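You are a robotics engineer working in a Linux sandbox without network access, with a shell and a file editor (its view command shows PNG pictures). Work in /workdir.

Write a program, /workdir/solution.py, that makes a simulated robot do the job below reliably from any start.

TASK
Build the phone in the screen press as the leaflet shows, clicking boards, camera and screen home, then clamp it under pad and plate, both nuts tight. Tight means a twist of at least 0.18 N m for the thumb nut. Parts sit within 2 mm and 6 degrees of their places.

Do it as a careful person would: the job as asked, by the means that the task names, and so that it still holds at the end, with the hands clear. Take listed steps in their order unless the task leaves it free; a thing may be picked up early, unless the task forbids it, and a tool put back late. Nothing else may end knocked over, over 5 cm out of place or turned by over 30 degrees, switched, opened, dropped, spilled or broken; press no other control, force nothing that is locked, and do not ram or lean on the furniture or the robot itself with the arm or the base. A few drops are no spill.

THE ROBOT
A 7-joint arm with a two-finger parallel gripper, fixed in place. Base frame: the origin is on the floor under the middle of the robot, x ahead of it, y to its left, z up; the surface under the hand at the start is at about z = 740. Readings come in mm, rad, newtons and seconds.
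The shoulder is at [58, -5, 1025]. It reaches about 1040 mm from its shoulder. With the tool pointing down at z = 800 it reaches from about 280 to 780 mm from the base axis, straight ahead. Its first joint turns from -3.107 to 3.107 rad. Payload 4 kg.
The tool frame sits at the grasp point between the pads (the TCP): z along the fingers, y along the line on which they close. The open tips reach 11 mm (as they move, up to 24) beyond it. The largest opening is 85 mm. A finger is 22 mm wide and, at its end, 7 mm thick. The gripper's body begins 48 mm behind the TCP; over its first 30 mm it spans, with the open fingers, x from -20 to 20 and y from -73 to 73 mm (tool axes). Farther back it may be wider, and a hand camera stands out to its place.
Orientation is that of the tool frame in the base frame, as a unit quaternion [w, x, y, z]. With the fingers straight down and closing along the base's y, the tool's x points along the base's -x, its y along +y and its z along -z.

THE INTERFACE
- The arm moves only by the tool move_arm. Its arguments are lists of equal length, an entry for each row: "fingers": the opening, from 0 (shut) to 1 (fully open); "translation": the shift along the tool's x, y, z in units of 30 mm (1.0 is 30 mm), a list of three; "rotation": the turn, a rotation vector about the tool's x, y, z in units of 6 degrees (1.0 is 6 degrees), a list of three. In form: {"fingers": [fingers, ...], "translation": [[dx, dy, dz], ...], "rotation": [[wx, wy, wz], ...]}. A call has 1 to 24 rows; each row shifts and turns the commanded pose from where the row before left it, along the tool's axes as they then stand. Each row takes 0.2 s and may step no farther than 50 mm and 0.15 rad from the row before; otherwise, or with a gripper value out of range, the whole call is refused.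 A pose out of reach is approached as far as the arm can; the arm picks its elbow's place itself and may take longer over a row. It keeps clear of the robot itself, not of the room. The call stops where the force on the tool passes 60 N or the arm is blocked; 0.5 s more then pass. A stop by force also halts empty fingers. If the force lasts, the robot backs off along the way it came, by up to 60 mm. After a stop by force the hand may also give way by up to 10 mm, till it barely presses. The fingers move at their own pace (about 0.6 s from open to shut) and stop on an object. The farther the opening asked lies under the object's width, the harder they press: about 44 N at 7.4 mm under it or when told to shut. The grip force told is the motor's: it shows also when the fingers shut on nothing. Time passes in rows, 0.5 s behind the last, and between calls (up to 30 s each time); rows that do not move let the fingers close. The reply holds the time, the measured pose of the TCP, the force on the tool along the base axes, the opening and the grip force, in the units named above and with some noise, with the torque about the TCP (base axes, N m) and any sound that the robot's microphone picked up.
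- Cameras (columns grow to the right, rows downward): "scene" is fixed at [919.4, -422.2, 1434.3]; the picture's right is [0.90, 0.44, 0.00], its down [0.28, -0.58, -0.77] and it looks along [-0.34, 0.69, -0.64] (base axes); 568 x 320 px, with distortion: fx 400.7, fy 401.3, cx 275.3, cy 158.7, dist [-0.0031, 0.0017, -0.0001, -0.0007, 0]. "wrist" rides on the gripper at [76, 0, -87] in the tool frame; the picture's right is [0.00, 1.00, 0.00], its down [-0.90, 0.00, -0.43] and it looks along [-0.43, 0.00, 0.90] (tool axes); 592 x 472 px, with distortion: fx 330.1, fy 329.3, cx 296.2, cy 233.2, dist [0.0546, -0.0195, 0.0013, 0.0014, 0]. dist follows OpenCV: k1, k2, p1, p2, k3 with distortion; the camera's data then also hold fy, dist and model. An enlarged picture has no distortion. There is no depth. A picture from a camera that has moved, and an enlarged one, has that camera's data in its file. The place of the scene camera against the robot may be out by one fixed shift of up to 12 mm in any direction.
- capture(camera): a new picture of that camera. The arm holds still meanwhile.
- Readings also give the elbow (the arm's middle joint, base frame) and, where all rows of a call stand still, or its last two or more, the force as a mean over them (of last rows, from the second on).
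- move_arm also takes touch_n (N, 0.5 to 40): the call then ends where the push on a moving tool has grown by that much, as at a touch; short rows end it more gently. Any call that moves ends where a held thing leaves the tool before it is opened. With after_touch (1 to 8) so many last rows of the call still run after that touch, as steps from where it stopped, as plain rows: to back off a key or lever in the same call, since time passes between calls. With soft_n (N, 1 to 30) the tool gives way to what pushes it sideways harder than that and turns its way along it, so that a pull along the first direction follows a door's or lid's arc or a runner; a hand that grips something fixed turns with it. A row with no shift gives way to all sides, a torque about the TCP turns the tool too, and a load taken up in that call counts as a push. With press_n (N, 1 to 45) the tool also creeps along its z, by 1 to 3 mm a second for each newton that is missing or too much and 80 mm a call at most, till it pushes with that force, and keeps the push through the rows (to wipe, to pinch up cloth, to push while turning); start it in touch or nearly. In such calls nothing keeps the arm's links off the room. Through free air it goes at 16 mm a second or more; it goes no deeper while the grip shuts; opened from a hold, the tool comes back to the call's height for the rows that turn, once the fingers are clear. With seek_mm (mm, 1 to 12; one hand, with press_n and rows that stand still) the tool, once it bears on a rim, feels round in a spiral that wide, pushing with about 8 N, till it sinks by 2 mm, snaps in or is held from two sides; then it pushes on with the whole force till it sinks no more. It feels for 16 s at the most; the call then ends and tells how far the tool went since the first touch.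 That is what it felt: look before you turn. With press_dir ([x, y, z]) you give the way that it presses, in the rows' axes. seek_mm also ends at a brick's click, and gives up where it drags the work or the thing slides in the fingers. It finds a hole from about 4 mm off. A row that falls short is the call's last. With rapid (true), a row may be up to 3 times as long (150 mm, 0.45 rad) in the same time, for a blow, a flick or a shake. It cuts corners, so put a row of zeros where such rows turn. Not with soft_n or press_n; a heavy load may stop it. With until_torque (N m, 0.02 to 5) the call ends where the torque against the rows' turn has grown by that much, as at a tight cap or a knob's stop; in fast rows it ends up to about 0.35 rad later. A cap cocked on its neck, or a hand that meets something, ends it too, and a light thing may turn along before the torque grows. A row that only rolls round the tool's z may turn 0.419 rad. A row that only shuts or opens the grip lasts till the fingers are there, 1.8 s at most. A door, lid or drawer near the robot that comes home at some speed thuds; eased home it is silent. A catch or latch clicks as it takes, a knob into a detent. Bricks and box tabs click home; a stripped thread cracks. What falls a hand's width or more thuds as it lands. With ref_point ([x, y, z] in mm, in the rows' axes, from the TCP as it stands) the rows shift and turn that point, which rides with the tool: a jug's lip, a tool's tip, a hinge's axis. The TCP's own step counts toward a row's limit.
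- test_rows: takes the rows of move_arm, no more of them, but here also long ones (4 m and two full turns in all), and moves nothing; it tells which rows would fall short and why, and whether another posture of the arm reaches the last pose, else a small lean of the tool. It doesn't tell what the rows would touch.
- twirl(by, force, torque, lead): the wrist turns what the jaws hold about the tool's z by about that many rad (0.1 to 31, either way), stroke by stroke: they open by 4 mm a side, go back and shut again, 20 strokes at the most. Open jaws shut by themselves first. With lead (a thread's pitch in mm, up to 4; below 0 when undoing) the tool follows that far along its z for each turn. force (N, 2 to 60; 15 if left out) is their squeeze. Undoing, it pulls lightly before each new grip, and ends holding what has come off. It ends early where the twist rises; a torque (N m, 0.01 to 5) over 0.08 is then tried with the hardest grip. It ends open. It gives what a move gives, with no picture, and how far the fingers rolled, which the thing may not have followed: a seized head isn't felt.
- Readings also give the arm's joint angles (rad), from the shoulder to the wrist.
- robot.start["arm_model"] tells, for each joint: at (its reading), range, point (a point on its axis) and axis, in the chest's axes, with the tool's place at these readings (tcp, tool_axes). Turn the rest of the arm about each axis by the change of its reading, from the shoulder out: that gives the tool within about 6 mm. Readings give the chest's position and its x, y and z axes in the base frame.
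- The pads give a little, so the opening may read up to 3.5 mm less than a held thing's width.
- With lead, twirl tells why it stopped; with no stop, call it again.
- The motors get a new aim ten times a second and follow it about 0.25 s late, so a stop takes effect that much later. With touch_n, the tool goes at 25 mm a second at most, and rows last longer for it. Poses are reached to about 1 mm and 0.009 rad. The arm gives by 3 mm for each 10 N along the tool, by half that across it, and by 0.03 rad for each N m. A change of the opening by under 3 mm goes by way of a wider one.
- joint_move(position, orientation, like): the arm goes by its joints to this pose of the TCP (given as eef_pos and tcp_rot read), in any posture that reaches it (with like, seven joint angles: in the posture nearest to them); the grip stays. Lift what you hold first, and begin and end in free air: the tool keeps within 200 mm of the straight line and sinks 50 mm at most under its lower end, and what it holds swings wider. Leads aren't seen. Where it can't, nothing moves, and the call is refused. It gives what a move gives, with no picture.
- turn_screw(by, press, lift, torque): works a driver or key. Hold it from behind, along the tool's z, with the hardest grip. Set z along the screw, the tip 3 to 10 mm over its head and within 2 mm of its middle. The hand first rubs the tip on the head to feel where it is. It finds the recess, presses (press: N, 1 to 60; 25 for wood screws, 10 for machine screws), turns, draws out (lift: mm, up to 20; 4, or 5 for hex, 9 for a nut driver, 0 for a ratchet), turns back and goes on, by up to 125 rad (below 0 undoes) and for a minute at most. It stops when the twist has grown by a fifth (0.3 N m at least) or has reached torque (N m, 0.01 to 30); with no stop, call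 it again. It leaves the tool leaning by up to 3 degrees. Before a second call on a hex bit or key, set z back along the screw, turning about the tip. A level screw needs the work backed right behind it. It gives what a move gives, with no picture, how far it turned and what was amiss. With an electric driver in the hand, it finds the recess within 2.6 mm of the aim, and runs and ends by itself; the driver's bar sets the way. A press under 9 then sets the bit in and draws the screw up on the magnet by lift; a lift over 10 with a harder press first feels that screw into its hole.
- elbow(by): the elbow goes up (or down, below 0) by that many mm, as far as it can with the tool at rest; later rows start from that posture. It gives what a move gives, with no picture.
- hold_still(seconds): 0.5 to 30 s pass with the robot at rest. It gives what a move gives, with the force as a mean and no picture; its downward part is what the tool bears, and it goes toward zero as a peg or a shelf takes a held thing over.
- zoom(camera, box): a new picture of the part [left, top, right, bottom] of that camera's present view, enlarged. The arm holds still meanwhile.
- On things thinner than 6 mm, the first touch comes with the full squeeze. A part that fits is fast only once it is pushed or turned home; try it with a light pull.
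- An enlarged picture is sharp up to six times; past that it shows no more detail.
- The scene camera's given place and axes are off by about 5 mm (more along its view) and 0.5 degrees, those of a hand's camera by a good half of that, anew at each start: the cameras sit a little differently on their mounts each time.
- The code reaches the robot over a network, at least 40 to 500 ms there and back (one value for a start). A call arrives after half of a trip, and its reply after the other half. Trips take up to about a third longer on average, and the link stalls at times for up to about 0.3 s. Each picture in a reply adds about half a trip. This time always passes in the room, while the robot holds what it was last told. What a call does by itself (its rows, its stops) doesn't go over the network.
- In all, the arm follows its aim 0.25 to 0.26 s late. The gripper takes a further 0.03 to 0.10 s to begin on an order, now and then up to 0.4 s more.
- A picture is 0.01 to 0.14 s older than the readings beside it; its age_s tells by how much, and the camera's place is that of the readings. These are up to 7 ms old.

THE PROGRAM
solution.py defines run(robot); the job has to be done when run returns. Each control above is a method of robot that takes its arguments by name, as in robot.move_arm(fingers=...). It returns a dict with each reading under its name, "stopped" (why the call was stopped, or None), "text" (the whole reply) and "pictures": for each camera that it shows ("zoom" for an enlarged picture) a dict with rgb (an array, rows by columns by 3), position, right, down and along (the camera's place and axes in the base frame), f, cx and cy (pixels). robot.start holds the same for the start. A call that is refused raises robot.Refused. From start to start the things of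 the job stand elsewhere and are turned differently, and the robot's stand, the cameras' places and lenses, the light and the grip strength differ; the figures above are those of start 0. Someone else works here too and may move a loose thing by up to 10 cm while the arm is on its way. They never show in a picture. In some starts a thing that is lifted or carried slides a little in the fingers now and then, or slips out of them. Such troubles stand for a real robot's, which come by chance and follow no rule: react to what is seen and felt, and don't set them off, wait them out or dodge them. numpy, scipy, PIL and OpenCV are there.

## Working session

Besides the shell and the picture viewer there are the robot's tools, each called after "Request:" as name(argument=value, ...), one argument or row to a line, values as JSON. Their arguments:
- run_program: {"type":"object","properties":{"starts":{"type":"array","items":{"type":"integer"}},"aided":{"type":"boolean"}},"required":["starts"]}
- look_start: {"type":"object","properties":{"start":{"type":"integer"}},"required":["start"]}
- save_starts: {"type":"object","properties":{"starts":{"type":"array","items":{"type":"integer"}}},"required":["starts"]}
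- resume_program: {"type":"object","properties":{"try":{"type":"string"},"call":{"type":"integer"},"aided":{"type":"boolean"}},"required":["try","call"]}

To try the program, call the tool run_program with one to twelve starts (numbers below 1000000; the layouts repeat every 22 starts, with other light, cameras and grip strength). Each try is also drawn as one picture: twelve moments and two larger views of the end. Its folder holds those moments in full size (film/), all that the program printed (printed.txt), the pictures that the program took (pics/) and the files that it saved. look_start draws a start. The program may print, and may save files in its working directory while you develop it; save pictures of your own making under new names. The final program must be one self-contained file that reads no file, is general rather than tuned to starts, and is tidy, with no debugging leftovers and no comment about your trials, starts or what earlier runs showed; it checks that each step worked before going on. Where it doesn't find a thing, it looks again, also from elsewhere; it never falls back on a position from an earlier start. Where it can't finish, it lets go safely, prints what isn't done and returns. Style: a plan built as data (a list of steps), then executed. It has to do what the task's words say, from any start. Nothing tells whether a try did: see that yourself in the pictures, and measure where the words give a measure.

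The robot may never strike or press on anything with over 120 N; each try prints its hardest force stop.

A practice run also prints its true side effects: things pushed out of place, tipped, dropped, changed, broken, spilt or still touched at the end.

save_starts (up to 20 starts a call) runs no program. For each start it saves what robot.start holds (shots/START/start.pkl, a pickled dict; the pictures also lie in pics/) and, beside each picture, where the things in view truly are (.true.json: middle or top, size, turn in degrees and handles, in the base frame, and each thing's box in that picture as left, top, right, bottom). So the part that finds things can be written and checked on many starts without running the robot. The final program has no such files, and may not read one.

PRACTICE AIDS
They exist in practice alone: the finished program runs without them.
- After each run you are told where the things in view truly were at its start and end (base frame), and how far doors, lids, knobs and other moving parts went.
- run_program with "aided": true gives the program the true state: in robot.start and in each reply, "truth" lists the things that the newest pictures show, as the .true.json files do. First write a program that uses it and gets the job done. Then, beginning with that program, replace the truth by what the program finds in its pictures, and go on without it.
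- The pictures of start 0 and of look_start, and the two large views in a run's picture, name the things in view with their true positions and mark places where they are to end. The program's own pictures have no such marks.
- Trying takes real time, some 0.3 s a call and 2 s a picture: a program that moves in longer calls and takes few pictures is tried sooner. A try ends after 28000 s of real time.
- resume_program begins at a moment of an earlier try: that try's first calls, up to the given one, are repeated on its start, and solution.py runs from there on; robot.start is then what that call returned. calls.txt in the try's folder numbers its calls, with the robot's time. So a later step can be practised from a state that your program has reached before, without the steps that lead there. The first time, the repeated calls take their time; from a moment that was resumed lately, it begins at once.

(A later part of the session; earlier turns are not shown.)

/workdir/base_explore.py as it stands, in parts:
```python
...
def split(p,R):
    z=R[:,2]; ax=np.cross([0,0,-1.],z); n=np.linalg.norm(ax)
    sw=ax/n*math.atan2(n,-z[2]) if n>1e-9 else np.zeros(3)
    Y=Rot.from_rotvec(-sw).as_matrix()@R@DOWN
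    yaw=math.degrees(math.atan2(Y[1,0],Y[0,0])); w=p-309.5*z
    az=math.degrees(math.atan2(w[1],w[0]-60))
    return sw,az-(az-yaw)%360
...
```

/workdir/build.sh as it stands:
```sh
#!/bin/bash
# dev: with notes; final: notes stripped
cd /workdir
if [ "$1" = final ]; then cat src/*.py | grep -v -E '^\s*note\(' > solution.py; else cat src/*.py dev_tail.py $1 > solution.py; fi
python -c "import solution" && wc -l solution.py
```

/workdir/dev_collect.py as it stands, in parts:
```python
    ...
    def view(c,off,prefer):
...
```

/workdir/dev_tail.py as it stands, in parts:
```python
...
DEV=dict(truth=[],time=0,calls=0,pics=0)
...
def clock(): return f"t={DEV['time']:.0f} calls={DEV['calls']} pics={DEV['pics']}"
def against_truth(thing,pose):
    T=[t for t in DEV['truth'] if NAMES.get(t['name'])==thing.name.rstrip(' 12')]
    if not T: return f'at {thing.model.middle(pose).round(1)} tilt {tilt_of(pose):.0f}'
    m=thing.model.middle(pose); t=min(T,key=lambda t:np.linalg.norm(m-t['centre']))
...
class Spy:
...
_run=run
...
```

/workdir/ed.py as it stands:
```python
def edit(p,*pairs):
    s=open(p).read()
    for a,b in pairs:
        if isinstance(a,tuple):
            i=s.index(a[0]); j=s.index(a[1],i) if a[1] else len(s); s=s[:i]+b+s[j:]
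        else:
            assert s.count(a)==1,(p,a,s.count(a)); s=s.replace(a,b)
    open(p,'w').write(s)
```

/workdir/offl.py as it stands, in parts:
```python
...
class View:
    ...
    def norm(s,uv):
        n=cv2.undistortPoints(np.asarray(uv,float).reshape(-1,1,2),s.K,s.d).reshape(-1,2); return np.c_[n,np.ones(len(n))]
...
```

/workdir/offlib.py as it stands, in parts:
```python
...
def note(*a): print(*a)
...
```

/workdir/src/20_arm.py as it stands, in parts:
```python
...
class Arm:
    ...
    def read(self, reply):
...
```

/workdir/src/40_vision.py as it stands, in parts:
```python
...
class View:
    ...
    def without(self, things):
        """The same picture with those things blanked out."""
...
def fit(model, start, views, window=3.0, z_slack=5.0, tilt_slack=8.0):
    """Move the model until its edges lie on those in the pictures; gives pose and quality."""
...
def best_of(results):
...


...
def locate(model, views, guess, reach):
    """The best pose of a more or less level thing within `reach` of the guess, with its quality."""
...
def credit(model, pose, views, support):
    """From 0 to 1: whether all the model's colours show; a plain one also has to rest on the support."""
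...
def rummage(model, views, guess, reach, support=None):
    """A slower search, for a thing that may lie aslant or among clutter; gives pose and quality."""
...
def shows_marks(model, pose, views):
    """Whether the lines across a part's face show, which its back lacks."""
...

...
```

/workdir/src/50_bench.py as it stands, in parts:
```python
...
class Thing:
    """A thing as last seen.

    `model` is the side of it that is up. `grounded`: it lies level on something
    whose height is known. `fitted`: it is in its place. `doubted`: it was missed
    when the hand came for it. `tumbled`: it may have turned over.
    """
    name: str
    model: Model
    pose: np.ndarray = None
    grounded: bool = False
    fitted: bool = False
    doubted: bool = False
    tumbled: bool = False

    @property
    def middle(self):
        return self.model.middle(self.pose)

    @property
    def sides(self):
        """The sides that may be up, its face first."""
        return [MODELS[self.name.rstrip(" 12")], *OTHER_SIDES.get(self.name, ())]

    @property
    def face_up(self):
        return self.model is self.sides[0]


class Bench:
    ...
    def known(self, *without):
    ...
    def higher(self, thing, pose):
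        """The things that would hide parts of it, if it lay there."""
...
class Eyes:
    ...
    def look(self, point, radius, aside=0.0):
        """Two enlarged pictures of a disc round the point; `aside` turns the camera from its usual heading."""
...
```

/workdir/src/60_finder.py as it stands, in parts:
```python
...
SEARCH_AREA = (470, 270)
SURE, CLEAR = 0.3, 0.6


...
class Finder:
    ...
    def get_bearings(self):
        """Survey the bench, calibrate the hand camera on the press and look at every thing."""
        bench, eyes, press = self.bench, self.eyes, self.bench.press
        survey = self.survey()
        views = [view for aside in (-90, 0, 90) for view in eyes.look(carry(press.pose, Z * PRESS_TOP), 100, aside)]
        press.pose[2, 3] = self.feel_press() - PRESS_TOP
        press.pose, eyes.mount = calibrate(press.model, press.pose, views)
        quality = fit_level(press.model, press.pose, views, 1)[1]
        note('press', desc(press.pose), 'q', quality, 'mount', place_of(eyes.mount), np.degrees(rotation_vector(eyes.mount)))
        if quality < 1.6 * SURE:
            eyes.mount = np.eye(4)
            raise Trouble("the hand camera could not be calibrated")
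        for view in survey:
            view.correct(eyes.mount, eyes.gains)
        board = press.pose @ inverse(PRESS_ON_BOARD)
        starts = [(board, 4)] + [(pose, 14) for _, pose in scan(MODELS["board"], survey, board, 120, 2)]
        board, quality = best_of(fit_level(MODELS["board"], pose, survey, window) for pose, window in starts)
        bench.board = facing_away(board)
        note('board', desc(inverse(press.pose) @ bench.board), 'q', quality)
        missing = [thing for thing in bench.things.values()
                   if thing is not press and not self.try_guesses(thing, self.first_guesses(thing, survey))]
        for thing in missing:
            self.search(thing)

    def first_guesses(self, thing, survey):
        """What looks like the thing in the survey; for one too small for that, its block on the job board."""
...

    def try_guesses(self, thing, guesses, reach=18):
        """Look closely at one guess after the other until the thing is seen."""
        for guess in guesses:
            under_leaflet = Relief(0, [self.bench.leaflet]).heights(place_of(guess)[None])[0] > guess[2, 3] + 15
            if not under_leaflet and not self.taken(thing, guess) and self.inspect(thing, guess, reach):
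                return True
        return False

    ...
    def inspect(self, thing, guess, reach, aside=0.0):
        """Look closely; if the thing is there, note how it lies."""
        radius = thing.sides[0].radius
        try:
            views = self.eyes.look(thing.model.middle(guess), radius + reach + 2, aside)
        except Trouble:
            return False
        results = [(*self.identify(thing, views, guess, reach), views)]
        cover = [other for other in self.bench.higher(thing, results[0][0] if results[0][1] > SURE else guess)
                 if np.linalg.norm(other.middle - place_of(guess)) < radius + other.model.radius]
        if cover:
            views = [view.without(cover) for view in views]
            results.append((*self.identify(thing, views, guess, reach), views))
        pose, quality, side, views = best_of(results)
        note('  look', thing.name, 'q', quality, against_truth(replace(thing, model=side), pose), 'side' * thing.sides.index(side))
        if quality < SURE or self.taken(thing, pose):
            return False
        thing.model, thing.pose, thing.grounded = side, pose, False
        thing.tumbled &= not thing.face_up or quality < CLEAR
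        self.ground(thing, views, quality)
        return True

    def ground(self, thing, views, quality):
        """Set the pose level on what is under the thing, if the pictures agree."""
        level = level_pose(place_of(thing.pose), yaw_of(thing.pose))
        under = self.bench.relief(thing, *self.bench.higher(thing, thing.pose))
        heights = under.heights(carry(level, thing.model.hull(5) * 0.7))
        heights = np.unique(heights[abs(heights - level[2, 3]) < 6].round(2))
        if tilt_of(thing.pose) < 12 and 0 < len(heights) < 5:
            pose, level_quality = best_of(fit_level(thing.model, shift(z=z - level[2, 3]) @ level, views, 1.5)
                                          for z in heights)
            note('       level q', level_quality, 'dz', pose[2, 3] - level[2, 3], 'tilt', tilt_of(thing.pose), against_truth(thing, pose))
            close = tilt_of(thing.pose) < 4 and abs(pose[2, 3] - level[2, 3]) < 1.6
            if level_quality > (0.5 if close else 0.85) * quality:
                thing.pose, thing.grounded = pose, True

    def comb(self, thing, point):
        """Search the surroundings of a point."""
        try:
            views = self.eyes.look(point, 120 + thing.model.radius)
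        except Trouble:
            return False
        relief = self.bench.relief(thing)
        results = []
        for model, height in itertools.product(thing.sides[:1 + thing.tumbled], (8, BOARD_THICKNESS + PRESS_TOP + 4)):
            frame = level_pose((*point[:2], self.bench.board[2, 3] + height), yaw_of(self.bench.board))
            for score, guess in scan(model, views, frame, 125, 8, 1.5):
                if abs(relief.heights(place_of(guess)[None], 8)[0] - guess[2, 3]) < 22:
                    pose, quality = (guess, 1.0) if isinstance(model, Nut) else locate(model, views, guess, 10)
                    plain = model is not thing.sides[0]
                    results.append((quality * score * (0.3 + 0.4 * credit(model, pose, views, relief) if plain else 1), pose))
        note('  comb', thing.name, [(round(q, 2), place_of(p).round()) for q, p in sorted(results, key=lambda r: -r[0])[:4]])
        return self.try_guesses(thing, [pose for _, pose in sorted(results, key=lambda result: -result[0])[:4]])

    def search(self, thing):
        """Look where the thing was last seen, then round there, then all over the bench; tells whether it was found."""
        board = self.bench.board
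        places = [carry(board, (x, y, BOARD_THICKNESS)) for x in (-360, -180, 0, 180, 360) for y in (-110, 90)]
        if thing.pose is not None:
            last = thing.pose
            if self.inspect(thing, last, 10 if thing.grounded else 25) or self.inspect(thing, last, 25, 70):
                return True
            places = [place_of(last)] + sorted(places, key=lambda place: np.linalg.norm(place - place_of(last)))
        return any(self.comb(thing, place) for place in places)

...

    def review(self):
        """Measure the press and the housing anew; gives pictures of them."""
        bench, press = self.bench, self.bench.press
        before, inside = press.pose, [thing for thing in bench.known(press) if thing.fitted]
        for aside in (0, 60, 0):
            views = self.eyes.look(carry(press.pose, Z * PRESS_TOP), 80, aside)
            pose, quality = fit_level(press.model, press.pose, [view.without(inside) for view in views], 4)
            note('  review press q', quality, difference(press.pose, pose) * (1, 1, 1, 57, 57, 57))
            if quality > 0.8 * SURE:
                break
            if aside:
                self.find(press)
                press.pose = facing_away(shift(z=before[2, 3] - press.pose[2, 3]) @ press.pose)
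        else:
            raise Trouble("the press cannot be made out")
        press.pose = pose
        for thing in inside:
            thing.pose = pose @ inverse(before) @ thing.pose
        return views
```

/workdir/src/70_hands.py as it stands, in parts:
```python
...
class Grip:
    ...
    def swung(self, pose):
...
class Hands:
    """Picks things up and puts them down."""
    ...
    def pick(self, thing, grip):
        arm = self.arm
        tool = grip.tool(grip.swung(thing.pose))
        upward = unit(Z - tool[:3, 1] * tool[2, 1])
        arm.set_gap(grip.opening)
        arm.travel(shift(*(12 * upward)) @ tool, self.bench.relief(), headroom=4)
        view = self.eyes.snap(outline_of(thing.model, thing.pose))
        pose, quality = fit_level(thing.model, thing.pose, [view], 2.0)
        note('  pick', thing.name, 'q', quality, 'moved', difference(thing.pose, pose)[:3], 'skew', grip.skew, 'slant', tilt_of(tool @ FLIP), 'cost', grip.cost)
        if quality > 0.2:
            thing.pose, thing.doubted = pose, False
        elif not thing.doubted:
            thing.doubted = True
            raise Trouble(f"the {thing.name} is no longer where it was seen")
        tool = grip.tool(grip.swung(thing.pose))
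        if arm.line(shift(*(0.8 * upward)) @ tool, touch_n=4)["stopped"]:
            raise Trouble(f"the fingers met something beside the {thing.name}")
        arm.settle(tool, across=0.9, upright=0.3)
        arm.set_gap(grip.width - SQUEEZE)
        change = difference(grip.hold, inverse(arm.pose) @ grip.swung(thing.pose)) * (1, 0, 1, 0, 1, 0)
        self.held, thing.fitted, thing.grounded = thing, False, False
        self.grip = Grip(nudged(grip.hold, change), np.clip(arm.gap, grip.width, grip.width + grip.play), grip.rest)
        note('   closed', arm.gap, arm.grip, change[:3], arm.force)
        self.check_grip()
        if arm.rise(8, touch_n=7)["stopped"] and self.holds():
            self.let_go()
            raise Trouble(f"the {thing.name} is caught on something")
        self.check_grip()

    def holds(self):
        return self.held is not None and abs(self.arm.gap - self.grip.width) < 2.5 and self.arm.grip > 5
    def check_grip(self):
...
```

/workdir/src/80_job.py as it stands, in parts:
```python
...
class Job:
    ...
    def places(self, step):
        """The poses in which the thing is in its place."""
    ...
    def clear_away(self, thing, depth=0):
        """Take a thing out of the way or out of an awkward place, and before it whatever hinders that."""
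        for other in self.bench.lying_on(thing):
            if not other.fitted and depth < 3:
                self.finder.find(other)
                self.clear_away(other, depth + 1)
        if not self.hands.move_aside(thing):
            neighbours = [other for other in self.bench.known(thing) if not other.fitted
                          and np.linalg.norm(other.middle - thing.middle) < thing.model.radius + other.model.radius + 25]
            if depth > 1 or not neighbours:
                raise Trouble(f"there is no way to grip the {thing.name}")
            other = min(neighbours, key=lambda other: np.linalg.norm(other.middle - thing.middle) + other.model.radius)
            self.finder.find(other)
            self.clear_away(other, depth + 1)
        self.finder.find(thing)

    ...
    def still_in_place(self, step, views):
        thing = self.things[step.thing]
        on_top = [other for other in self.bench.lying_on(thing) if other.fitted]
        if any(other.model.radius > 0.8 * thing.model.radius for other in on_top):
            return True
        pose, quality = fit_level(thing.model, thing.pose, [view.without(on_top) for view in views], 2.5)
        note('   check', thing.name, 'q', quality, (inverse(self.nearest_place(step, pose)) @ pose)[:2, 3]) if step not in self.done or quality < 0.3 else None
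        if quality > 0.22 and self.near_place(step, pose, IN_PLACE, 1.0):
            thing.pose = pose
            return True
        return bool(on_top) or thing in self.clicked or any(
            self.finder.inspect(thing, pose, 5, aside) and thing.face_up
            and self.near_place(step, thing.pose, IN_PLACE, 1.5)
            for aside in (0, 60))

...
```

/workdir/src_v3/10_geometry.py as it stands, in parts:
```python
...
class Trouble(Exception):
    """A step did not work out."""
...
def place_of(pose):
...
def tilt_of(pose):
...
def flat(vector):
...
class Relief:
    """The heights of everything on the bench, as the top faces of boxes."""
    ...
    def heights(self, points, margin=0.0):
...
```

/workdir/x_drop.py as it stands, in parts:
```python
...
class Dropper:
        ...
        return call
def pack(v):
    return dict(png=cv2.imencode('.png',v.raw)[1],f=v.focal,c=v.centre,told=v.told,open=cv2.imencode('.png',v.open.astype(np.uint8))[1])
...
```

View /workdir/v/m1.png

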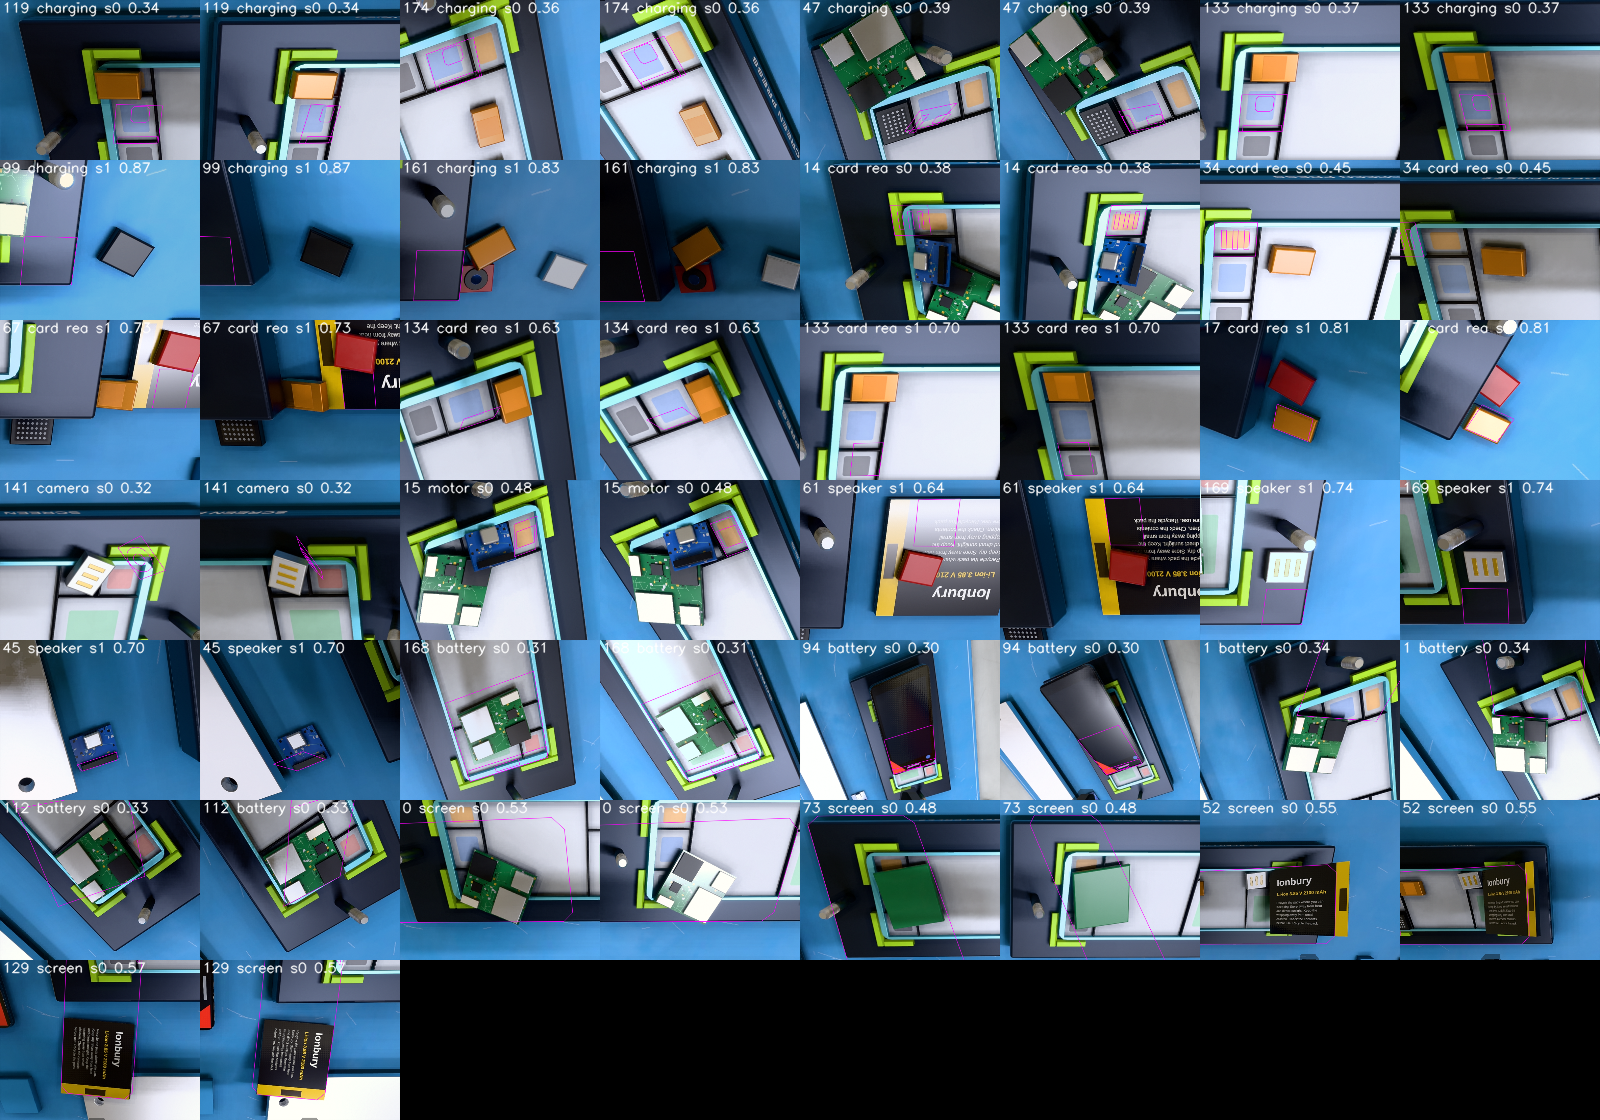

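```bash
cd /workdir && python - <<'EOF'
import pickle,numpy as np,collections
R=pickle.load(open('/tmp/Rt.pkl','rb'))
D=collections.defaultdict(list)
for k,n,t,e,tt,q,dt,p,s in R: D[(n,min(s,2))].append(round(q,2))
for k in sorted(D): print(k,sorted(D[k]))
EOF
grep -h "  look" runs/02[12]_start*/printed.txt | awk '{n=$2; i=3; while($i!="q"){n=n" "$i;i++}; print n","$(i+1)}' | python -c "
import sys,collections,numpy as np
D=collections.defaultdict(list)
for l in sys.stdin:
    n,q=l.strip().split(','); D[n].append(float(q))
for k in D: print(k,len(D[k]),np.percentile(D[k],(0,5,10,25,50,90)).round(2))"
```

```text
('battery', 0) [0.55, 0.6, 0.75, 0.79, 0.83, 0.85, 0.85, 0.86, 0.87, 0.87]
('camera', 0) [np.float64(0.53), np.float64(0.81), np.float64(0.84), np.float64(0.85), np.float64(0.85), np.float64(0.9), np.float64(0.93)]
('camera', 1) [0.86, 0.88, 0.9, 0.91, 0.95, 0.96, 0.96, 0.96, 0.97, 0.97, 0.98, 1.0, 1.0, 1.0, 1.0]
('camera', 2) [0.76, 0.8, 0.81, 0.84]
('card reader', 0) [np.float64(0.77), np.float64(0.82), np.float64(0.82), np.float64(0.82), np.float64(0.82), np.float64(0.82), np.float64(0.85), np.float64(0.85), np.float64(0.88), np.float64(0.89), np.float64(0.9), np.float64(0.93)]
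('card reader', 1) [0.8, 0.81, 0.82, 0.82, 0.84, 0.84, 0.85, 0.85, 0.85, 0.85, 0.86, 0.88, 0.88, 0.89, 0.9, 0.9, 0.9, 0.91, 0.91, 0.91, 0.91, 0.92, 0.92, 0.96]
('charging board', 0) [np.float64(0.58), np.float64(0.59), np.float64(0.6), np.float64(0.64), np.float64(0.66), np.float64(0.67), np.float64(0.68), np.float64(0.69), np.float64(0.69), np.float64(0.69), np.float64(0.7), np.float64(0.7), np.float64(0.71), np.float64(0.73), np.float64(0.74), np.float64(0.76), np.float64(0.76), np.float64(0.77)]
('charging board', 1) [0.81, 0.81, 0.91, 0.93, 0.94]
('main board', 0) [np.float64(0.72), np.float64(0.73), np.float64(0.76), np.float64(0.78), np.float64(0.78), np.float64(0.8), np.float64(0.8), np.float64(0.8), np.float64(0.81), np.float64(0.83), np.float64(0.85), np.float64(0.87)]
('main board', 1) [0.8, 0.84, 0.87, 0.9, 0.92, 0.92, 0.94, 0.94, 0.97, 0.98]
('motor', 0) [np.float64(0.63), np.float64(0.73), np.float64(0.74), np.float64(0.8), np.float64(0.83), np.float64(0.84), np.float64(0.88), np.float64(0.91)]
('motor', 1) [0.8, 0.8, 0.86, 0.89, 0.89, 0.89, 0.9, 0.92, 0.92, 0.92, 0.92, 0.93, 0.95, 0.95, 0.96, 0.96, 0.97, 0.97, 0.98, 0.98, 0.99, 0.99]
('screen', 0) [0.57, 0.67, 0.67, 0.68, 0.71, 0.74, 0.74, 0.75]
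('speaker', 0) [np.float64(0.64), np.float64(0.65), np.float64(0.67), np.float64(0.68), np.float64(0.72), np.float64(0.73), np.float64(0.82), np.float64(0.88), np.float64(0.9), np.float64(0.96)]
('speaker', 1) [0.82, 0.83, 0.88, 0.89, 0.89, 0.93, 0.94, 0.94, 0.94, 0.95, 0.96, 0.96, 0.96, 0.96, 0.98, 0.98, 0.98, 0.99]
battery 10 [0.13 0.13 0.14 0.74 0.82 0.86]
main board 17 [0.19 0.21 0.22 0.25 0.72 0.82]
housing 6 [0.83 0.84 0.84 0.86 0.89 0.92]
screen 10 [0.38 0.39 0.41 0.48 0.71 0.75]
plate 5 [0.83 0.84 0.85 0.88 0.9  0.91]
charging board 4 [0.66 0.66 0.66 0.67 0.67 0.68]
camera 4 [0.86 0.87 0.88 0.9  0.92 0.92]
card reader 4 [0.76 0.78 0.79 0.84 0.86 0.87]
motor 4 [0.84 0.84 0.85 0.86 0.88 0.89]
speaker 4 [0.84 0.84 0.84 0.85 0.86 0.89]
pad 4 [0.9  0.91 0.92 0.94 0.96 0.99]
nut 1 6 [0.55 0.57 0.58 0.61 0.62 0.66]
nut 2 7 [0.65 0.65 0.66 0.66 0.67 0.7 ]
```

```bash
cd /workdir && cp -r src src_v4 && cat > /tmp/e1.py <<'EOF'
from ed import edit
edit('src/60_finder.py',
("SURE, CLEAR = 0.3, 0.6\n","SURE, CLEAR = 0.3, 0.55\nUNSEEN = (None, 0.0, None, None)\n"),
("""                   if thing is not press and not self.try_guesses(thing, self.first_guesses(thing, survey))]""",
"""                   if thing is not press and not self.adopt(thing, self.follow_up(thing, self.first_guesses(thing, survey)))]"""),
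(("    def try_guesses(self","    def ground(self"),
'''    def follow_up(self, thing, guesses):
        """Sightings from a close look at one guess after the other."""
        for guess in guesses:
            under_leaflet = Relief(0, [self.bench.leaflet]).heights(place_of(guess)[None])[0] > guess[2, 3] + 15
            if not under_leaflet and not self.taken(thing, guess):
                yield self.observe(thing, guess, 18)

    def taken(self, thing, pose):
        """Whether another thing is known to be just there."""
        return any(np.linalg.norm(other.middle - thing.model.middle(pose)) < 14
                   for other in self.bench.known(thing) if other.model is thing.model)

    def identify(self, thing, views, guess, reach):
        """How the thing lies in those pictures: pose, quality and the side that is up."""
        face, *others = thing.sides
        pose, quality = locate(face, views, guess, reach)
        if isinstance(face, Nut):
            return pose, quality, face
        if thing.tumbled:
            quality *= credit(face, pose, views, None)
        if quality < CLEAR + 0.05:
            pose, quality = best_of([(pose, quality), rummage(face, views, pose if quality > SURE else guess, reach)])
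        if not (thing.tumbled and others):
            return pose, quality, face
        results = [(pose, quality * shows_marks(face, pose, views), face)]
        for side in others if results[0][1] < CLEAR + 0.05 else ():
            pose, quality = rummage(side, views, guess, reach, self.bench.relief(thing))
            results.append((pose, quality * min(quality, 0.85) ** 2, side))
        return best_of(results)

    def observe(self, thing, guess, reach, aside=0.0):
        """A sighting from a close look: pose, quality, the side that is up and the pictures."""
        radius = thing.sides[0].radius
        try:
            views = self.eyes.look(thing.model.middle(guess), radius + reach + 2, aside)
        except Trouble:
            return UNSEEN
        results = [(*self.identify(thing, views, guess, reach), views)]
        cover = [other for other in self.bench.higher(thing, results[0][0] if results[0][1] > SURE else guess)
                 if np.linalg.norm(other.middle - place_of(guess)) < radius + other.model.radius]
        if cover:
            views = [view.without(cover) for view in views]
            results.append((*self.identify(thing, views, guess, reach), views))
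        pose, quality, side, views = best_of(results)
        note('  look', thing.name, 'q', quality, against_truth(replace(thing, model=side), pose), 'side' * thing.sides.index(side))
        if quality > SURE and np.linalg.norm(side.middle(pose) - thing.model.middle(guess)) > reach > 12:
            return self.observe(thing, pose, 12, aside)
        if thing.tumbled:
            quality *= 0.6 ** sum(np.linalg.norm(side.middle(pose) - place) < 6 for place in thing.missed_at)
        return UNSEEN if self.taken(thing, pose) else (pose, quality, side, views)

    def adopt(self, thing, sightings):
        """Take the first convincing sighting for true, or else the best; tells whether one was good enough."""
        best = UNSEEN
        for sighting in sightings:
            best = best_of([best, sighting])
            if best[1] > (CLEAR if thing.tumbled else SURE):
                break
        pose, quality, side, views = best
        if quality > SURE:
            thing.model, thing.pose, thing.grounded = side, pose, False
            thing.tumbled &= not thing.face_up or quality < CLEAR
            self.ground(thing, views)
        return quality > SURE

'''),
("    def ground(self, thing, views, quality):","    def ground(self, thing, views):"),
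("""            close = tilt_of(thing.pose) < 4""","""            quality = fit(thing.model, thing.pose, views, 1.0)[1]
            close = tilt_of(thing.pose) < 4"""),
('''        """Search the surroundings of a point."""''','''        """Sightings from a search of the surroundings of a point."""'''),
("""        except Trouble:
            return False
        relief = self.bench.relief(thing)""","""        except Trouble:
            return
        relief = self.bench.relief(thing)"""),
("""        return self.try_guesses(thing, [pose for _, pose in sorted(results, key=lambda result: -result[0])[:4]])""",
"""        yield from self.follow_up(thing, [pose for _, pose in sorted(results, key=lambda result: -result[0])[:4]])"""),
(("        if thing.pose is not None:\n            last = thing.pose","    def review(self)"),
'''        if (last := thing.pose) is not None:
            close = (self.observe(thing, last, *look) for look in ((10 if thing.grounded else 25, 0), (25, 70)))
            if self.adopt(thing, itertools.chain(close, self.comb(thing, place_of(last)))):
                return True
            places.sort(key=lambda place: np.linalg.norm(place - place_of(last)))
        return any(self.adopt(thing, self.comb(thing, place)) for place in places)

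    def find(self, thing):
        if not self.search(thing):
            thing.tumbled, thing.missed_at = True, ()
            raise Trouble(f"the {thing.name} is nowhere to be seen")

'''))
edit('src/50_bench.py',
("""when the hand came for it. `tumbled`: it may have turned over.
""","""when the hand came for it. `tumbled`: it may have turned over. `missed_at`:
    where it was seen but could not be picked up.
"""),
("    tumbled: bool = False\n","    tumbled: bool = False\n    missed_at: tuple = ()\n"))
edit('src/70_hands.py',
("""        arm = self.arm
        tool = grip.tool(grip.swung(thing.pose))
        upward""","""        arm = self.arm
        thing.missed_at += (thing.middle,)
        tool = grip.tool(grip.swung(thing.pose))
        upward"""),
("""            raise Trouble(f"the {thing.name} is caught on something")
        self.check_grip()
""","""            raise Trouble(f"the {thing.name} is caught on something")
        self.check_grip()
        thing.missed_at = ()
"""))
edit('src/80_job.py',
("""                raise Trouble(f"there is no way to grip the {thing.name}")""",
"""                thing.missed_at += (thing.middle,)
                raise Trouble(f"there is no way to grip the {thing.name}")"""),
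("            self.finder.inspect(thing, pose, 5, aside) and thing.face_up\n","            self.finder.adopt(thing, [self.finder.observe(thing, pose, 5, aside)]) and thing.face_up\n"))
EOF
PYTHONPATH=. python /tmp/e1.py && grep -n "inspect\|try_guesses" src/*.py; ./build.sh && python t_fake.py
```

```text
2344 solution.py
undefined set()
unused {'__str__', 'seat', '__getattr__', 'tighten', 'run_down', '_'}
unknown attrs {'RIMS', 'DRUMS'}
```

```bash
cd /workdir && sed -i 's/CLEAR + 0.05/CLEAR/g; s/SURE, CLEAR = 0.3, 0.55/SURE, CLEAR = 0.3, 0.6/' src/60_finder.py && export OMP_NUM_THREADS=1 OPENBLAS_NUM_THREADS=1 && timeout 570 python t_ident.py 11 && cp /tmp/R.pkl /tmp/Ra.pkl && python t_fp.py
```

```text
119 charging board side 0 29 q 0.34
48 charging board side 0 21 q 0.28
174 charging board side 0 4 q 0.33
47 charging board side 0 43 q 0.39
133 charging board side 0 10 q 0.4
99 charging board side 1 14 q 0.63
161 charging board side 1 2 q 0.58
14 card reader side 0 3 q 0.38
34 card reader side 0 7 q 0.45
67 card reader side 1 4 q 0.39
134 card reader side 1 51 q 0.25
133 card reader side 1 2 q 0.35
17 card reader side 1 12 q 0.53
141 camera side 0 62 q 0.32
15 motor side 0 17 q 0.48
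27 speaker side 0 58 q 0.27
61 speaker side 0 57 q 0.49
169 speaker side 1 13 q 0.41
119 speaker side 0 49 q 0.28
45 speaker side 1 50 q 0.35
168 battery side 0 54 q 0.31
1 battery side 0 15 q 0.34
112 battery side 0 37 q 0.33
53 screen side 0 35 q 0.29
70 screen side 0 43 q 0.3
0 screen side 0 6 q 0.53
112 screen side 0 37 q 0.29
73 screen side 0 51 q 0.48
52 screen side 0 21 q 0.55
69 screen side 0 45 q 0.27
129 screen side 0 20 q 0.57
88 time 9.0 15.400240182876587
88
0 119 charging board side 0 q 0.34 tilt 29 from guess [ -3. -23.  -2.] z 28 near vibration motor 21
1 174 charging board side 0 q 0.33 tilt 4 from guess [-27.   2.   2.] z 29 near vibration motor 38
2 47 charging board side 0 q 0.39 tilt 43 from guess [23. -7. -2.] z 21 near loudspeaker 20
3 133 charging board side 0 q 0.4 tilt 10 from guess [-19.  -0.  -1.] z 25 near vibration motor 23
4 99 charging board side 1 q 0.63 tilt 14 from guess [-19.  22.  27.] z 26 near main board 41
5 161 charging board side 1 q 0.58 tilt 2 from guess [-26.  18.  19.] z 26 near selfie camera 34
6 14 card reader side 0 q 0.38 tilt 3 from guess [17.  5.  4.] z 35 near charging board 24
7 34 card reader side 0 q 0.45 tilt 7 from guess [-16.  29.  18.] z 46 near vibration motor 41
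8 67 card reader side 1 q 0.39 tilt 4 from guess [ 28. -11.   5.] z 8 near selfie camera 14
9 133 card reader side 1 q 0.35 tilt 2 from guess [-27.  -7.   4.] z 30 near vibration motor 34
10 17 card reader side 1 q 0.53 tilt 12 from guess [-6. -4.  1.] z 5 near vibration motor 2
11 141 camera side 0 q 0.32 tilt 62 from guess [14. -2. 15.] z 40 near card reader 23
12 15 motor side 0 q 0.48 tilt 17 from guess [  6.  19. -12.] z 21 near charging board 20
13 61 speaker side 0 q 0.49 tilt 57 from guess [ 33. -12.  21.] z 35 near phone battery 35
14 169 speaker side 1 q 0.41 tilt 13 from guess [-16.  -5.   6.] z 29 near card reader 18
15 45 speaker side 1 q 0.35 tilt 50 from guess [  5. -13.   6.] z 9 near charging board 7
16 168 battery side 0 q 0.31 tilt 54 from guess [  5. -12.  24.] z 53 near main board 31
17 1 battery side 0 q 0.34 tilt 15 from guess [ 9. 45.  1.] z 29 near main board 50
18 112 battery side 0 q 0.33 tilt 37 from guess [-4. 33. 13.] z 39 near main board 20
19 0 screen side 0 q 0.53 tilt 6 from guess [-5. 22.  6.] z 33 near main board 20
20 73 screen side 0 q 0.48 tilt 51 from guess [-4. -2. 18.] z 48 near main board 21
21 52 screen side 0 q 0.55 tilt 21 from guess [-34.  22.   8.] z 50 near card reader 30
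22 129 screen side 0 q 0.57 tilt 20 from guess [ 18.  19. -12.] z -2 near phone battery 34
```

```bash
cd /workdir && cat > /tmp/e1.py <<'EOF'
from ed import edit
edit('src/60_finder.py',
('''        """Take the first convincing sighting for true, or else the best; tells whether one was good enough."""
        best = UNSEEN
        for sighting in sightings:
            best = best_of([best, sighting])
            if best[1] > (CLEAR if thing.tumbled else SURE):
                break
''','''        """Take the best sighting for true, as soon as it convinces; tells whether one was good enough."""
        best = UNSEEN
        for count, sighting in enumerate(sightings):
            best = best_of([best, sighting])
            if best[1] > max(SURE, thing.tumbled * (CLEAR - count / 60)):
                break
'''),
(("        if (last := thing.pose) is not None:","    def find(self"),
'''        close = ()
        if (last := thing.pose) is not None:
            close = (self.observe(thing, last, *look) for look in ((10 if thing.grounded else 25, 0), (25, 70)))
            places = [place_of(last)] + sorted(places, key=lambda place: np.linalg.norm(place - place_of(last)))
        return self.adopt(thing, itertools.chain(close, *(self.comb(thing, place) for place in places)))

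'''))
EOF
PYTHONPATH=. python /tmp/e1.py && ./build.sh && python t_fake.py; cat src/20_arm.py
```

```text
2343 solution.py
undefined set()
unused {'run_down', '_', '__getattr__', 'tighten', 'seat', '__str__'}
unknown attrs {'DRUMS', 'RIMS'}
# ----------------------------------------------------------------------- arm

FULL_GAP = 85.0
PAD_HALF_WIDTH = 11.0
PAD_THICKNESS = 7.0
ARM_STIFFNESS = 1.6
SPLAY = 0.25
THREAD_PITCH = 1.0


def tip_depth(gap):
    """How far the fingertips reach beyond the TCP; they swing on an arc."""
    return math.sqrt(55.0 ** 2 - (gap / 2 - 6.5) ** 2) - 30.85


def finger_boxes(gap):
    """Pads, their backs and their links, as x, y and z ranges in the tool frame."""
    tip, inner = tip_depth(gap), gap / 2
    one_side = [
        (PAD_HALF_WIDTH, (inner, inner + PAD_THICKNESS), (tip - 38, tip)),
        (8, (inner + PAD_THICKNESS, inner + 14), (tip - 38, tip - 9)),
        (18, (inner, inner + 20), (tip - 60, tip - 38)),
        (12, (inner + 20, min(inner + 55, 75)), (-75, tip - 46)),
    ]
    return [((-half, half), sorted((side * near, side * far)), heights)
            for half, (near, far), heights in one_side for side in (1, -1)]


def finger_tips(gap):
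    return np.vstack([corners(spaced(*xs, 4), spaced(*ys, 4), (zs[1], zs[1] - 6)) for xs, ys, zs in finger_boxes(gap)[:2]])


PALM = ((-20, 20), (-73, 73), (-78, -48))
BODY_BOXES = [
    PALM,
    ((-40, 40), (-40, 40), (-340, -70)),
    ((55, 100), (-18, 18), (-120, -76)),
    ((35, 78), (-50, 50), (-165, -125)),
    ((-60, -35), (-20, 20), (-110, -55)),
]


def box_skin(box, step):
    grid = corners(*(spaced(low, high, step) for low, high in box))
    on_face = [np.isclose(grid[:, k], end) for k in range(3) for end in box[k]]
    return grid[np.any(on_face, axis=0)]


BODY_POINTS = np.vstack([box_skin(box, 24) for box in BODY_BOXES])


def hand_points(gap):
    """Points all over the hand, each with the sideways margin that it needs."""
    boxes = finger_boxes(gap)
    groups = [(finger_tips(gap), 0.0),
              (np.vstack([box_skin(box, 8) for box in boxes[:4]]), 0.0),
              (np.vstack([box_skin(box, 13) for box in boxes[4:]]), 5.0),
              (BODY_POINTS, 11.0)]
    return (np.vstack([points for points, _ in groups]),
            np.concatenate([np.full(len(points), margin) for points, margin in groups]))


class Arm:
    """Moves the tool and keeps track of its commanded and measured pose."""

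    def __init__(self, robot):
        self.robot = robot
        model = robot.start["arm_model"]
        joints = np.array(model["point"]) + robot.start["chest position"]
        tcp = np.array(model["tcp"]) + robot.start["chest position"]
        self.shoulder = np.r_[joints[0, :2], joints[1, 2]]
        self.links = np.linalg.norm(np.diff([joints[1], joints[3], joints[5], tcp], axis=0), axis=1)
        self.opening = FULL_GAP
        self.dice = np.random.default_rng(0)
        self.snaps = self.pops = 0
        self.read(robot.start)
        self.aim = self.pose

    def read(self, reply):
        w, x, y, z = reply["tcp_rot"]
        self.pose = shift(*reply["eef_pos"])
        self.pose[:3, :3] = Rotation.from_quat([x, y, z, w]).as_matrix()
        self.gap = reply["finger_gap"]
        self.grip = reply["finger_force"]
        self.joints = np.array(reply["joint angles"])
        self.force = np.array(reply.get("mean force", reply["contact_force"]))
        self.listen(reply)
        return reply

    def listen(self, reply):
        """Count the clips that are heard to take and to let go."""
        heard = " ".join(re.findall(r"heard: (.*)", reply["text"]))
        self.snaps += heard.count("snap")
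        self.pops += heard.count("pop")

    def posture(self, pose, near=None):
        """Joint angles with the elbow up, or None if the pose is out of reach."""
        upper, fore, hand = self.links
        wrist = place_of(pose) - hand * pose[:3, 2] - self.shoulder
        span = np.linalg.norm(wrist)
        if not 290 < span < upper + fore - 4:
            return None
        heading = math.atan2(wrist[1], wrist[0])
        lean = math.acos(wrist[2] / span) - math.acos((upper ** 2 + span ** 2 - fore ** 2) / (2 * upper * span))
        bend = math.pi - math.acos((upper ** 2 + fore ** 2 - span ** 2) / (2 * upper * fore))
        rest = (spin(Z * heading) @ spin(Y * (lean + bend))).T @ pose @ turn(Z, 180)
        angles = np.array([-math.atan2(rest[1, 2], rest[0, 2]), math.acos(np.clip(rest[2, 2], -1, 1)),
                           -math.atan2(rest[2, 1], -rest[2, 0])])
        choices = np.array([angles, angles * (1, -1, 1) + (math.pi, 0, math.pi)])
        middle = np.zeros(3) if near is None else near[4:]
        choices = middle + wrap(choices - middle, 2 * math.pi)
        cost = abs(choices - middle) @ ((1, 0, 0) if near is None else (1, 1, 1))
        return np.r_[-heading, lean, 0, bend, choices[cost.argmin()]]

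    @staticmethod
    def within_limits(joints, spare=0.0):
        """The wrist also has to stay bent downward, or it would wind itself up."""
        return (joints is not None and joints[5] * math.cos(joints[4]) > 0.2
                and bool(np.all(abs(joints[4:]) < np.array([2.9, 2.0, 2.95]) - spare)))

    def reaches(self, pose, lift=45.0):
        postures = [self.posture(shift(z=height) @ pose) for height in (0, lift)]
        return all(self.within_limits(joints, (0, 0.02, 0.15)) for joints in postures)

    def course(self, start, goal, bow):
        """Poses along a line that bows toward the robot, turning the way round that the wrist allows."""
        swing0, yaw0 = swing_and_yaw(start @ FLIP)
        swing1, yaw1 = swing_and_yaw(goal @ FLIP)
        short = wrap(yaw1 - yaw0)
        inward = -unit(flat(place_of(start) + place_of(goal)))
        options = []
        for twist in (short, short - math.copysign(360, short)):
            angle = math.hypot(math.radians(twist), np.linalg.norm(swing1 - swing0))
            distance = np.linalg.norm(place_of(goal) - place_of(start)) + 4 * bow
            count = max(1, math.ceil(max(distance / 12, angle / 0.065)))
            poses = [shift(*(place_of(start) * (1 - u) + place_of(goal) * u + 4 * u * (1 - u) * bow * inward))
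                     @ spin(swing0 * (1 - u) + swing1 * u) @ pointing_down(yaw0 + twist * u)
                     for u in np.linspace(0, 1, count + 1)]
            joints, strain = self.joints, 0.0
            for pose in poses:
                found = self.posture(pose, joints)
                joints = joints if found is None else found
                strain += max(0.0, abs(joints[6]) - 2.95)
            options.append((strain + 1e-3 * abs(twist), poses))
        return min(options, key=lambda option: option[0])[1]

    def follow(self, poses, rest=0, **options):
        """Send one row per pose, then `rest` rows that stand still."""
        poses = list(poses) + [poses[-1]] * rest
        for first in range(0, len(poses), 24):
            batch = [self.aim] + poses[first:first + 24]
            steps = [inverse(a) @ b for a, b in zip(batch, batch[1:])]
            reply = self.read(self.robot.move_arm(
                fingers=[self.opening / FULL_GAP] * len(steps),
                translation=[(place_of(step) / 30).tolist() for step in steps],
                rotation=[(np.degrees(rotation_vector(step)) / 6).tolist() for step in steps],
                **options))
            self.aim = batch[-1]
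            if reply["stopped"] or "out of reach" in reply["text"] or "press_n" in options:
                self.resume_from(batch[0], batch[-1], reply)
                break
        return reply

    def resume_from(self, start, goal, reply):
        """Where the commanded pose lies after a call that was cut short."""
        if "on the row's line" in (reply["stopped"] or "") and angle_between(start, goal) < 0.5:
            line = unit(place_of(goal) - place_of(start))
            self.aim = shift(*(line * (line @ (place_of(self.pose) - place_of(start))))) @ start
        else:
            self.aim = self.pose

    def line(self, goal, step=20.0, rest=0, **options):
        """A short straight move."""
        change = inverse(self.aim) @ goal
        count = max(1, math.ceil(max(np.linalg.norm(place_of(change)) / step, angle_between(self.aim, goal) / 6)))
        poses = [self.aim @ shift(*(place_of(change) * u)) @ spin(rotation_vector(change) * u)
                 for u in np.arange(1, count + 1) / count]
        return self.follow(poses, rest, **options)

    def rise(self, height, **options):
        return self.line(shift(z=height) @ self.aim, **options)

    def travel(self, goal, relief, load=None, headroom=10.0):
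        """Go up, across and down, with hand and load clear of everything."""
        points, margins = hand_points(self.gap)
        margins = margins + 6
        if load is not None:
            points, margins = np.vstack([points, load]), np.r_[margins, np.full(len(load), 8.0)]
        ways = []
        for bow in (0, 70, 160):
            course = self.course(self.aim, goal, bow)
            lacks = np.array([headroom - relief.clearance(carry(pose, points), margins) for pose in course])
            heights = np.array([pose[2, 3] for pose in course])
            cruise = (heights + lacks).max() if lacks.max() > 0 else 0.0
            across = [shift(z=max(0.0, cruise - height)) @ pose for pose, height in zip(course, heights)]
            faults = np.mean([not self.within_limits(self.posture(pose), (0, 0, -9)) for pose in across[1:]])
            ways.append((faults, course, across))
            if not faults:
                break
        _, course, across = min(ways, key=lambda way: way[0])
        pace = 3 if angle_between(across[0], across[1]) < 2.6 else 2
        reply = self.follow(self.climb(course[0], across[0]) + across[:0:-pace][::-1]
                            + self.climb(across[-1], course[-1]), rest=2)
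        if reply["stopped"] or np.linalg.norm(place_of(self.pose) - place_of(goal)) > 8:
            raise Trouble("the arm was stopped on its way: " + (reply["stopped"] or "out of reach"))
        self.aim = nudged(self.aim, 0.3 * difference(self.aim, self.pose))

    @staticmethod
    def climb(start, goal):
        rise = goal[2, 3] - start[2, 3]
        if abs(rise) < 0.1:
            return []
        count = math.ceil(abs(rise) / 20)
        return [start] + [shift(z=rise * (k + 1) / count) @ start for k in range(count)] + [goal]

    def settle(self, goal, across=0.3, upright=0.45, tries=30):
        """Creep onto a pose. The joints move in small steps, so the aim is varied till one fits."""
        outward = unit(flat(place_of(goal) - self.shoulder))
        axes = np.array([np.cross(Z, outward), outward, Z])
        tip = Z * tip_depth(self.gap)
        offset, roll = np.zeros(3), np.zeros(3)
        for attempt in range(tries):
            self.line(nudged(goal, np.r_[offset @ axes, roll[[1, 0, 2]] * (1, 1, 0) @ axes]))
            miss = axes @ (carry(self.pose, tip) - carry(goal, tip))
            off = abs(miss) > np.array([across, across, upright]) * (1 + attempt / tries)
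            if not off.any():
                break
            off[1:] = off[1:].any()
            lag = axes @ (place_of(self.pose) - place_of(self.aim))
            self.aim = shift(*(off * lag * np.where(abs(lag) > 1.2, 0.7, 1 / min(attempt + 3, 6)) @ axes)) @ self.aim
            offset[off] = self.dice.uniform(-0.2, 0.2, off.sum())
            roll[off] = self.dice.uniform(-0.004, 0.004, off.sum())

    def set_gap(self, opening):
        self.opening = float(np.clip(opening, 0, FULL_GAP))
        return self.follow([self.aim], rest=2)

    def open_clear(self, relief):
        """Rise until the fingers can open wide, and open them."""
        hands = [hand_points(gap) for gap in np.linspace(self.gap, FULL_GAP, 6)]
        lack = 6 - min(relief.clearance(carry(self.aim, points), margins + 4) for points, margins in hands)
        if lack > 0:
            self.rise(min(lack, 60))
        self.set_gap(FULL_GAP)

    def rest_force(self):
        self.follow([self.aim], rest=2)
        return self.force

    def tip(self):
        return carry(self.pose, Z * tip_depth(self.gap))

    def touch_down(self, depth, force=3.5):
        """Go down until something is felt; tells whether it was."""
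        return bool(self.rise(-depth, step=40, touch_n=force)["stopped"])

    def bear(self, force, rest_force):
        """Push down with that force, easing off sideways so that the work is not dragged."""
        inward = unit(flat(self.shoulder - place_of(self.pose)))
        for _ in range(10):
            push = self.force - rest_force
            if push[2] > 0.9 * force:
                break
            down = min(max((force - push[2]) / ARM_STIFFNESS, 0.8), 5.0)
            aside = np.clip(flat(push) / (3 * ARM_STIFFNESS), -1, 1) + inward * down * SPLAY
            self.line(shift(*(aside - Z * down)) @ self.aim, rest=2)

    def back_off(self, height):
        """Come away upward from a push, by the way in which the arm springs back."""
        self.line(shift(z=0.5) @ shift(*(place_of(self.pose) - place_of(self.aim))) @ self.aim)
        self.rise(height)

    def twirl(self, angle):
        """Run a nut down by that angle; tells whether it ran freely all the way."""
        while angle > 0.3:
            reply = self.read(self.robot.twirl(by=min(angle, 31), force=20, lead=THREAD_PITCH, torque=0.08))
            note('   twirl', angle, brief(reply))
            self.aim, self.opening = self.pose, min(self.gap, FULL_GAP)
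            if "stopped" in reply["text"] or reply["fingers rolled"] < 0.2:
                return False
            angle -= reply["fingers rolled"]
        return True

    def wring(self, limit):
        """Turn what is gripped by 60 degrees or to that twist; gives the greatest twist and how far the jaws were forced."""
        twists, gaps = [0.0], [self.gap]
        while len(twists) <= 8 and twists[-1] < limit:
            reply = self.follow([self.aim @ turn(Z, 7.5) @ shift(z=THREAD_PITCH * 7.5 / 360)], rest=2)
            twists.append(reply["wrist_torque"][2])
            gaps.append(self.gap)
        note('   wring', np.array(twists[1:]), np.array(gaps).round(1), self.snaps, self.pops)
        return max(twists), max(gaps - np.minimum.accumulate(gaps))
```

```bash
cd /workdir && python - <<'EOF'
src=open('x_drop.py').read()
head=src[:src.index('def pack(v)')]
tail='''
_bring=Hands.bring
def bring(self,target,height):
    far=np.linalg.norm(flat(place_of(target)-self.held.middle))>60
    DEV['drop']=DEV['dice'].uniform(0.3,0.97) if far and DEV['left'] and DEV['dice'].random()<0.3 else None
    DEV['left']-=DEV['drop'] is not None
    try: _bring(self,target,height)
    finally: DEV['drop']=None
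Hands.bring=bring
def run(robot):
    DEV['dice']=np.random.default_rng(int(robot.start['pictures']['wrist']['rgb'].sum())); DEV['left']=5
    _run(Dropper(Spy(robot))); print(clock())
'''
open('x_stress.py','w').write(head+tail)
EOF
./build.sh x_stress.py
```

```text
2377 solution.py
```

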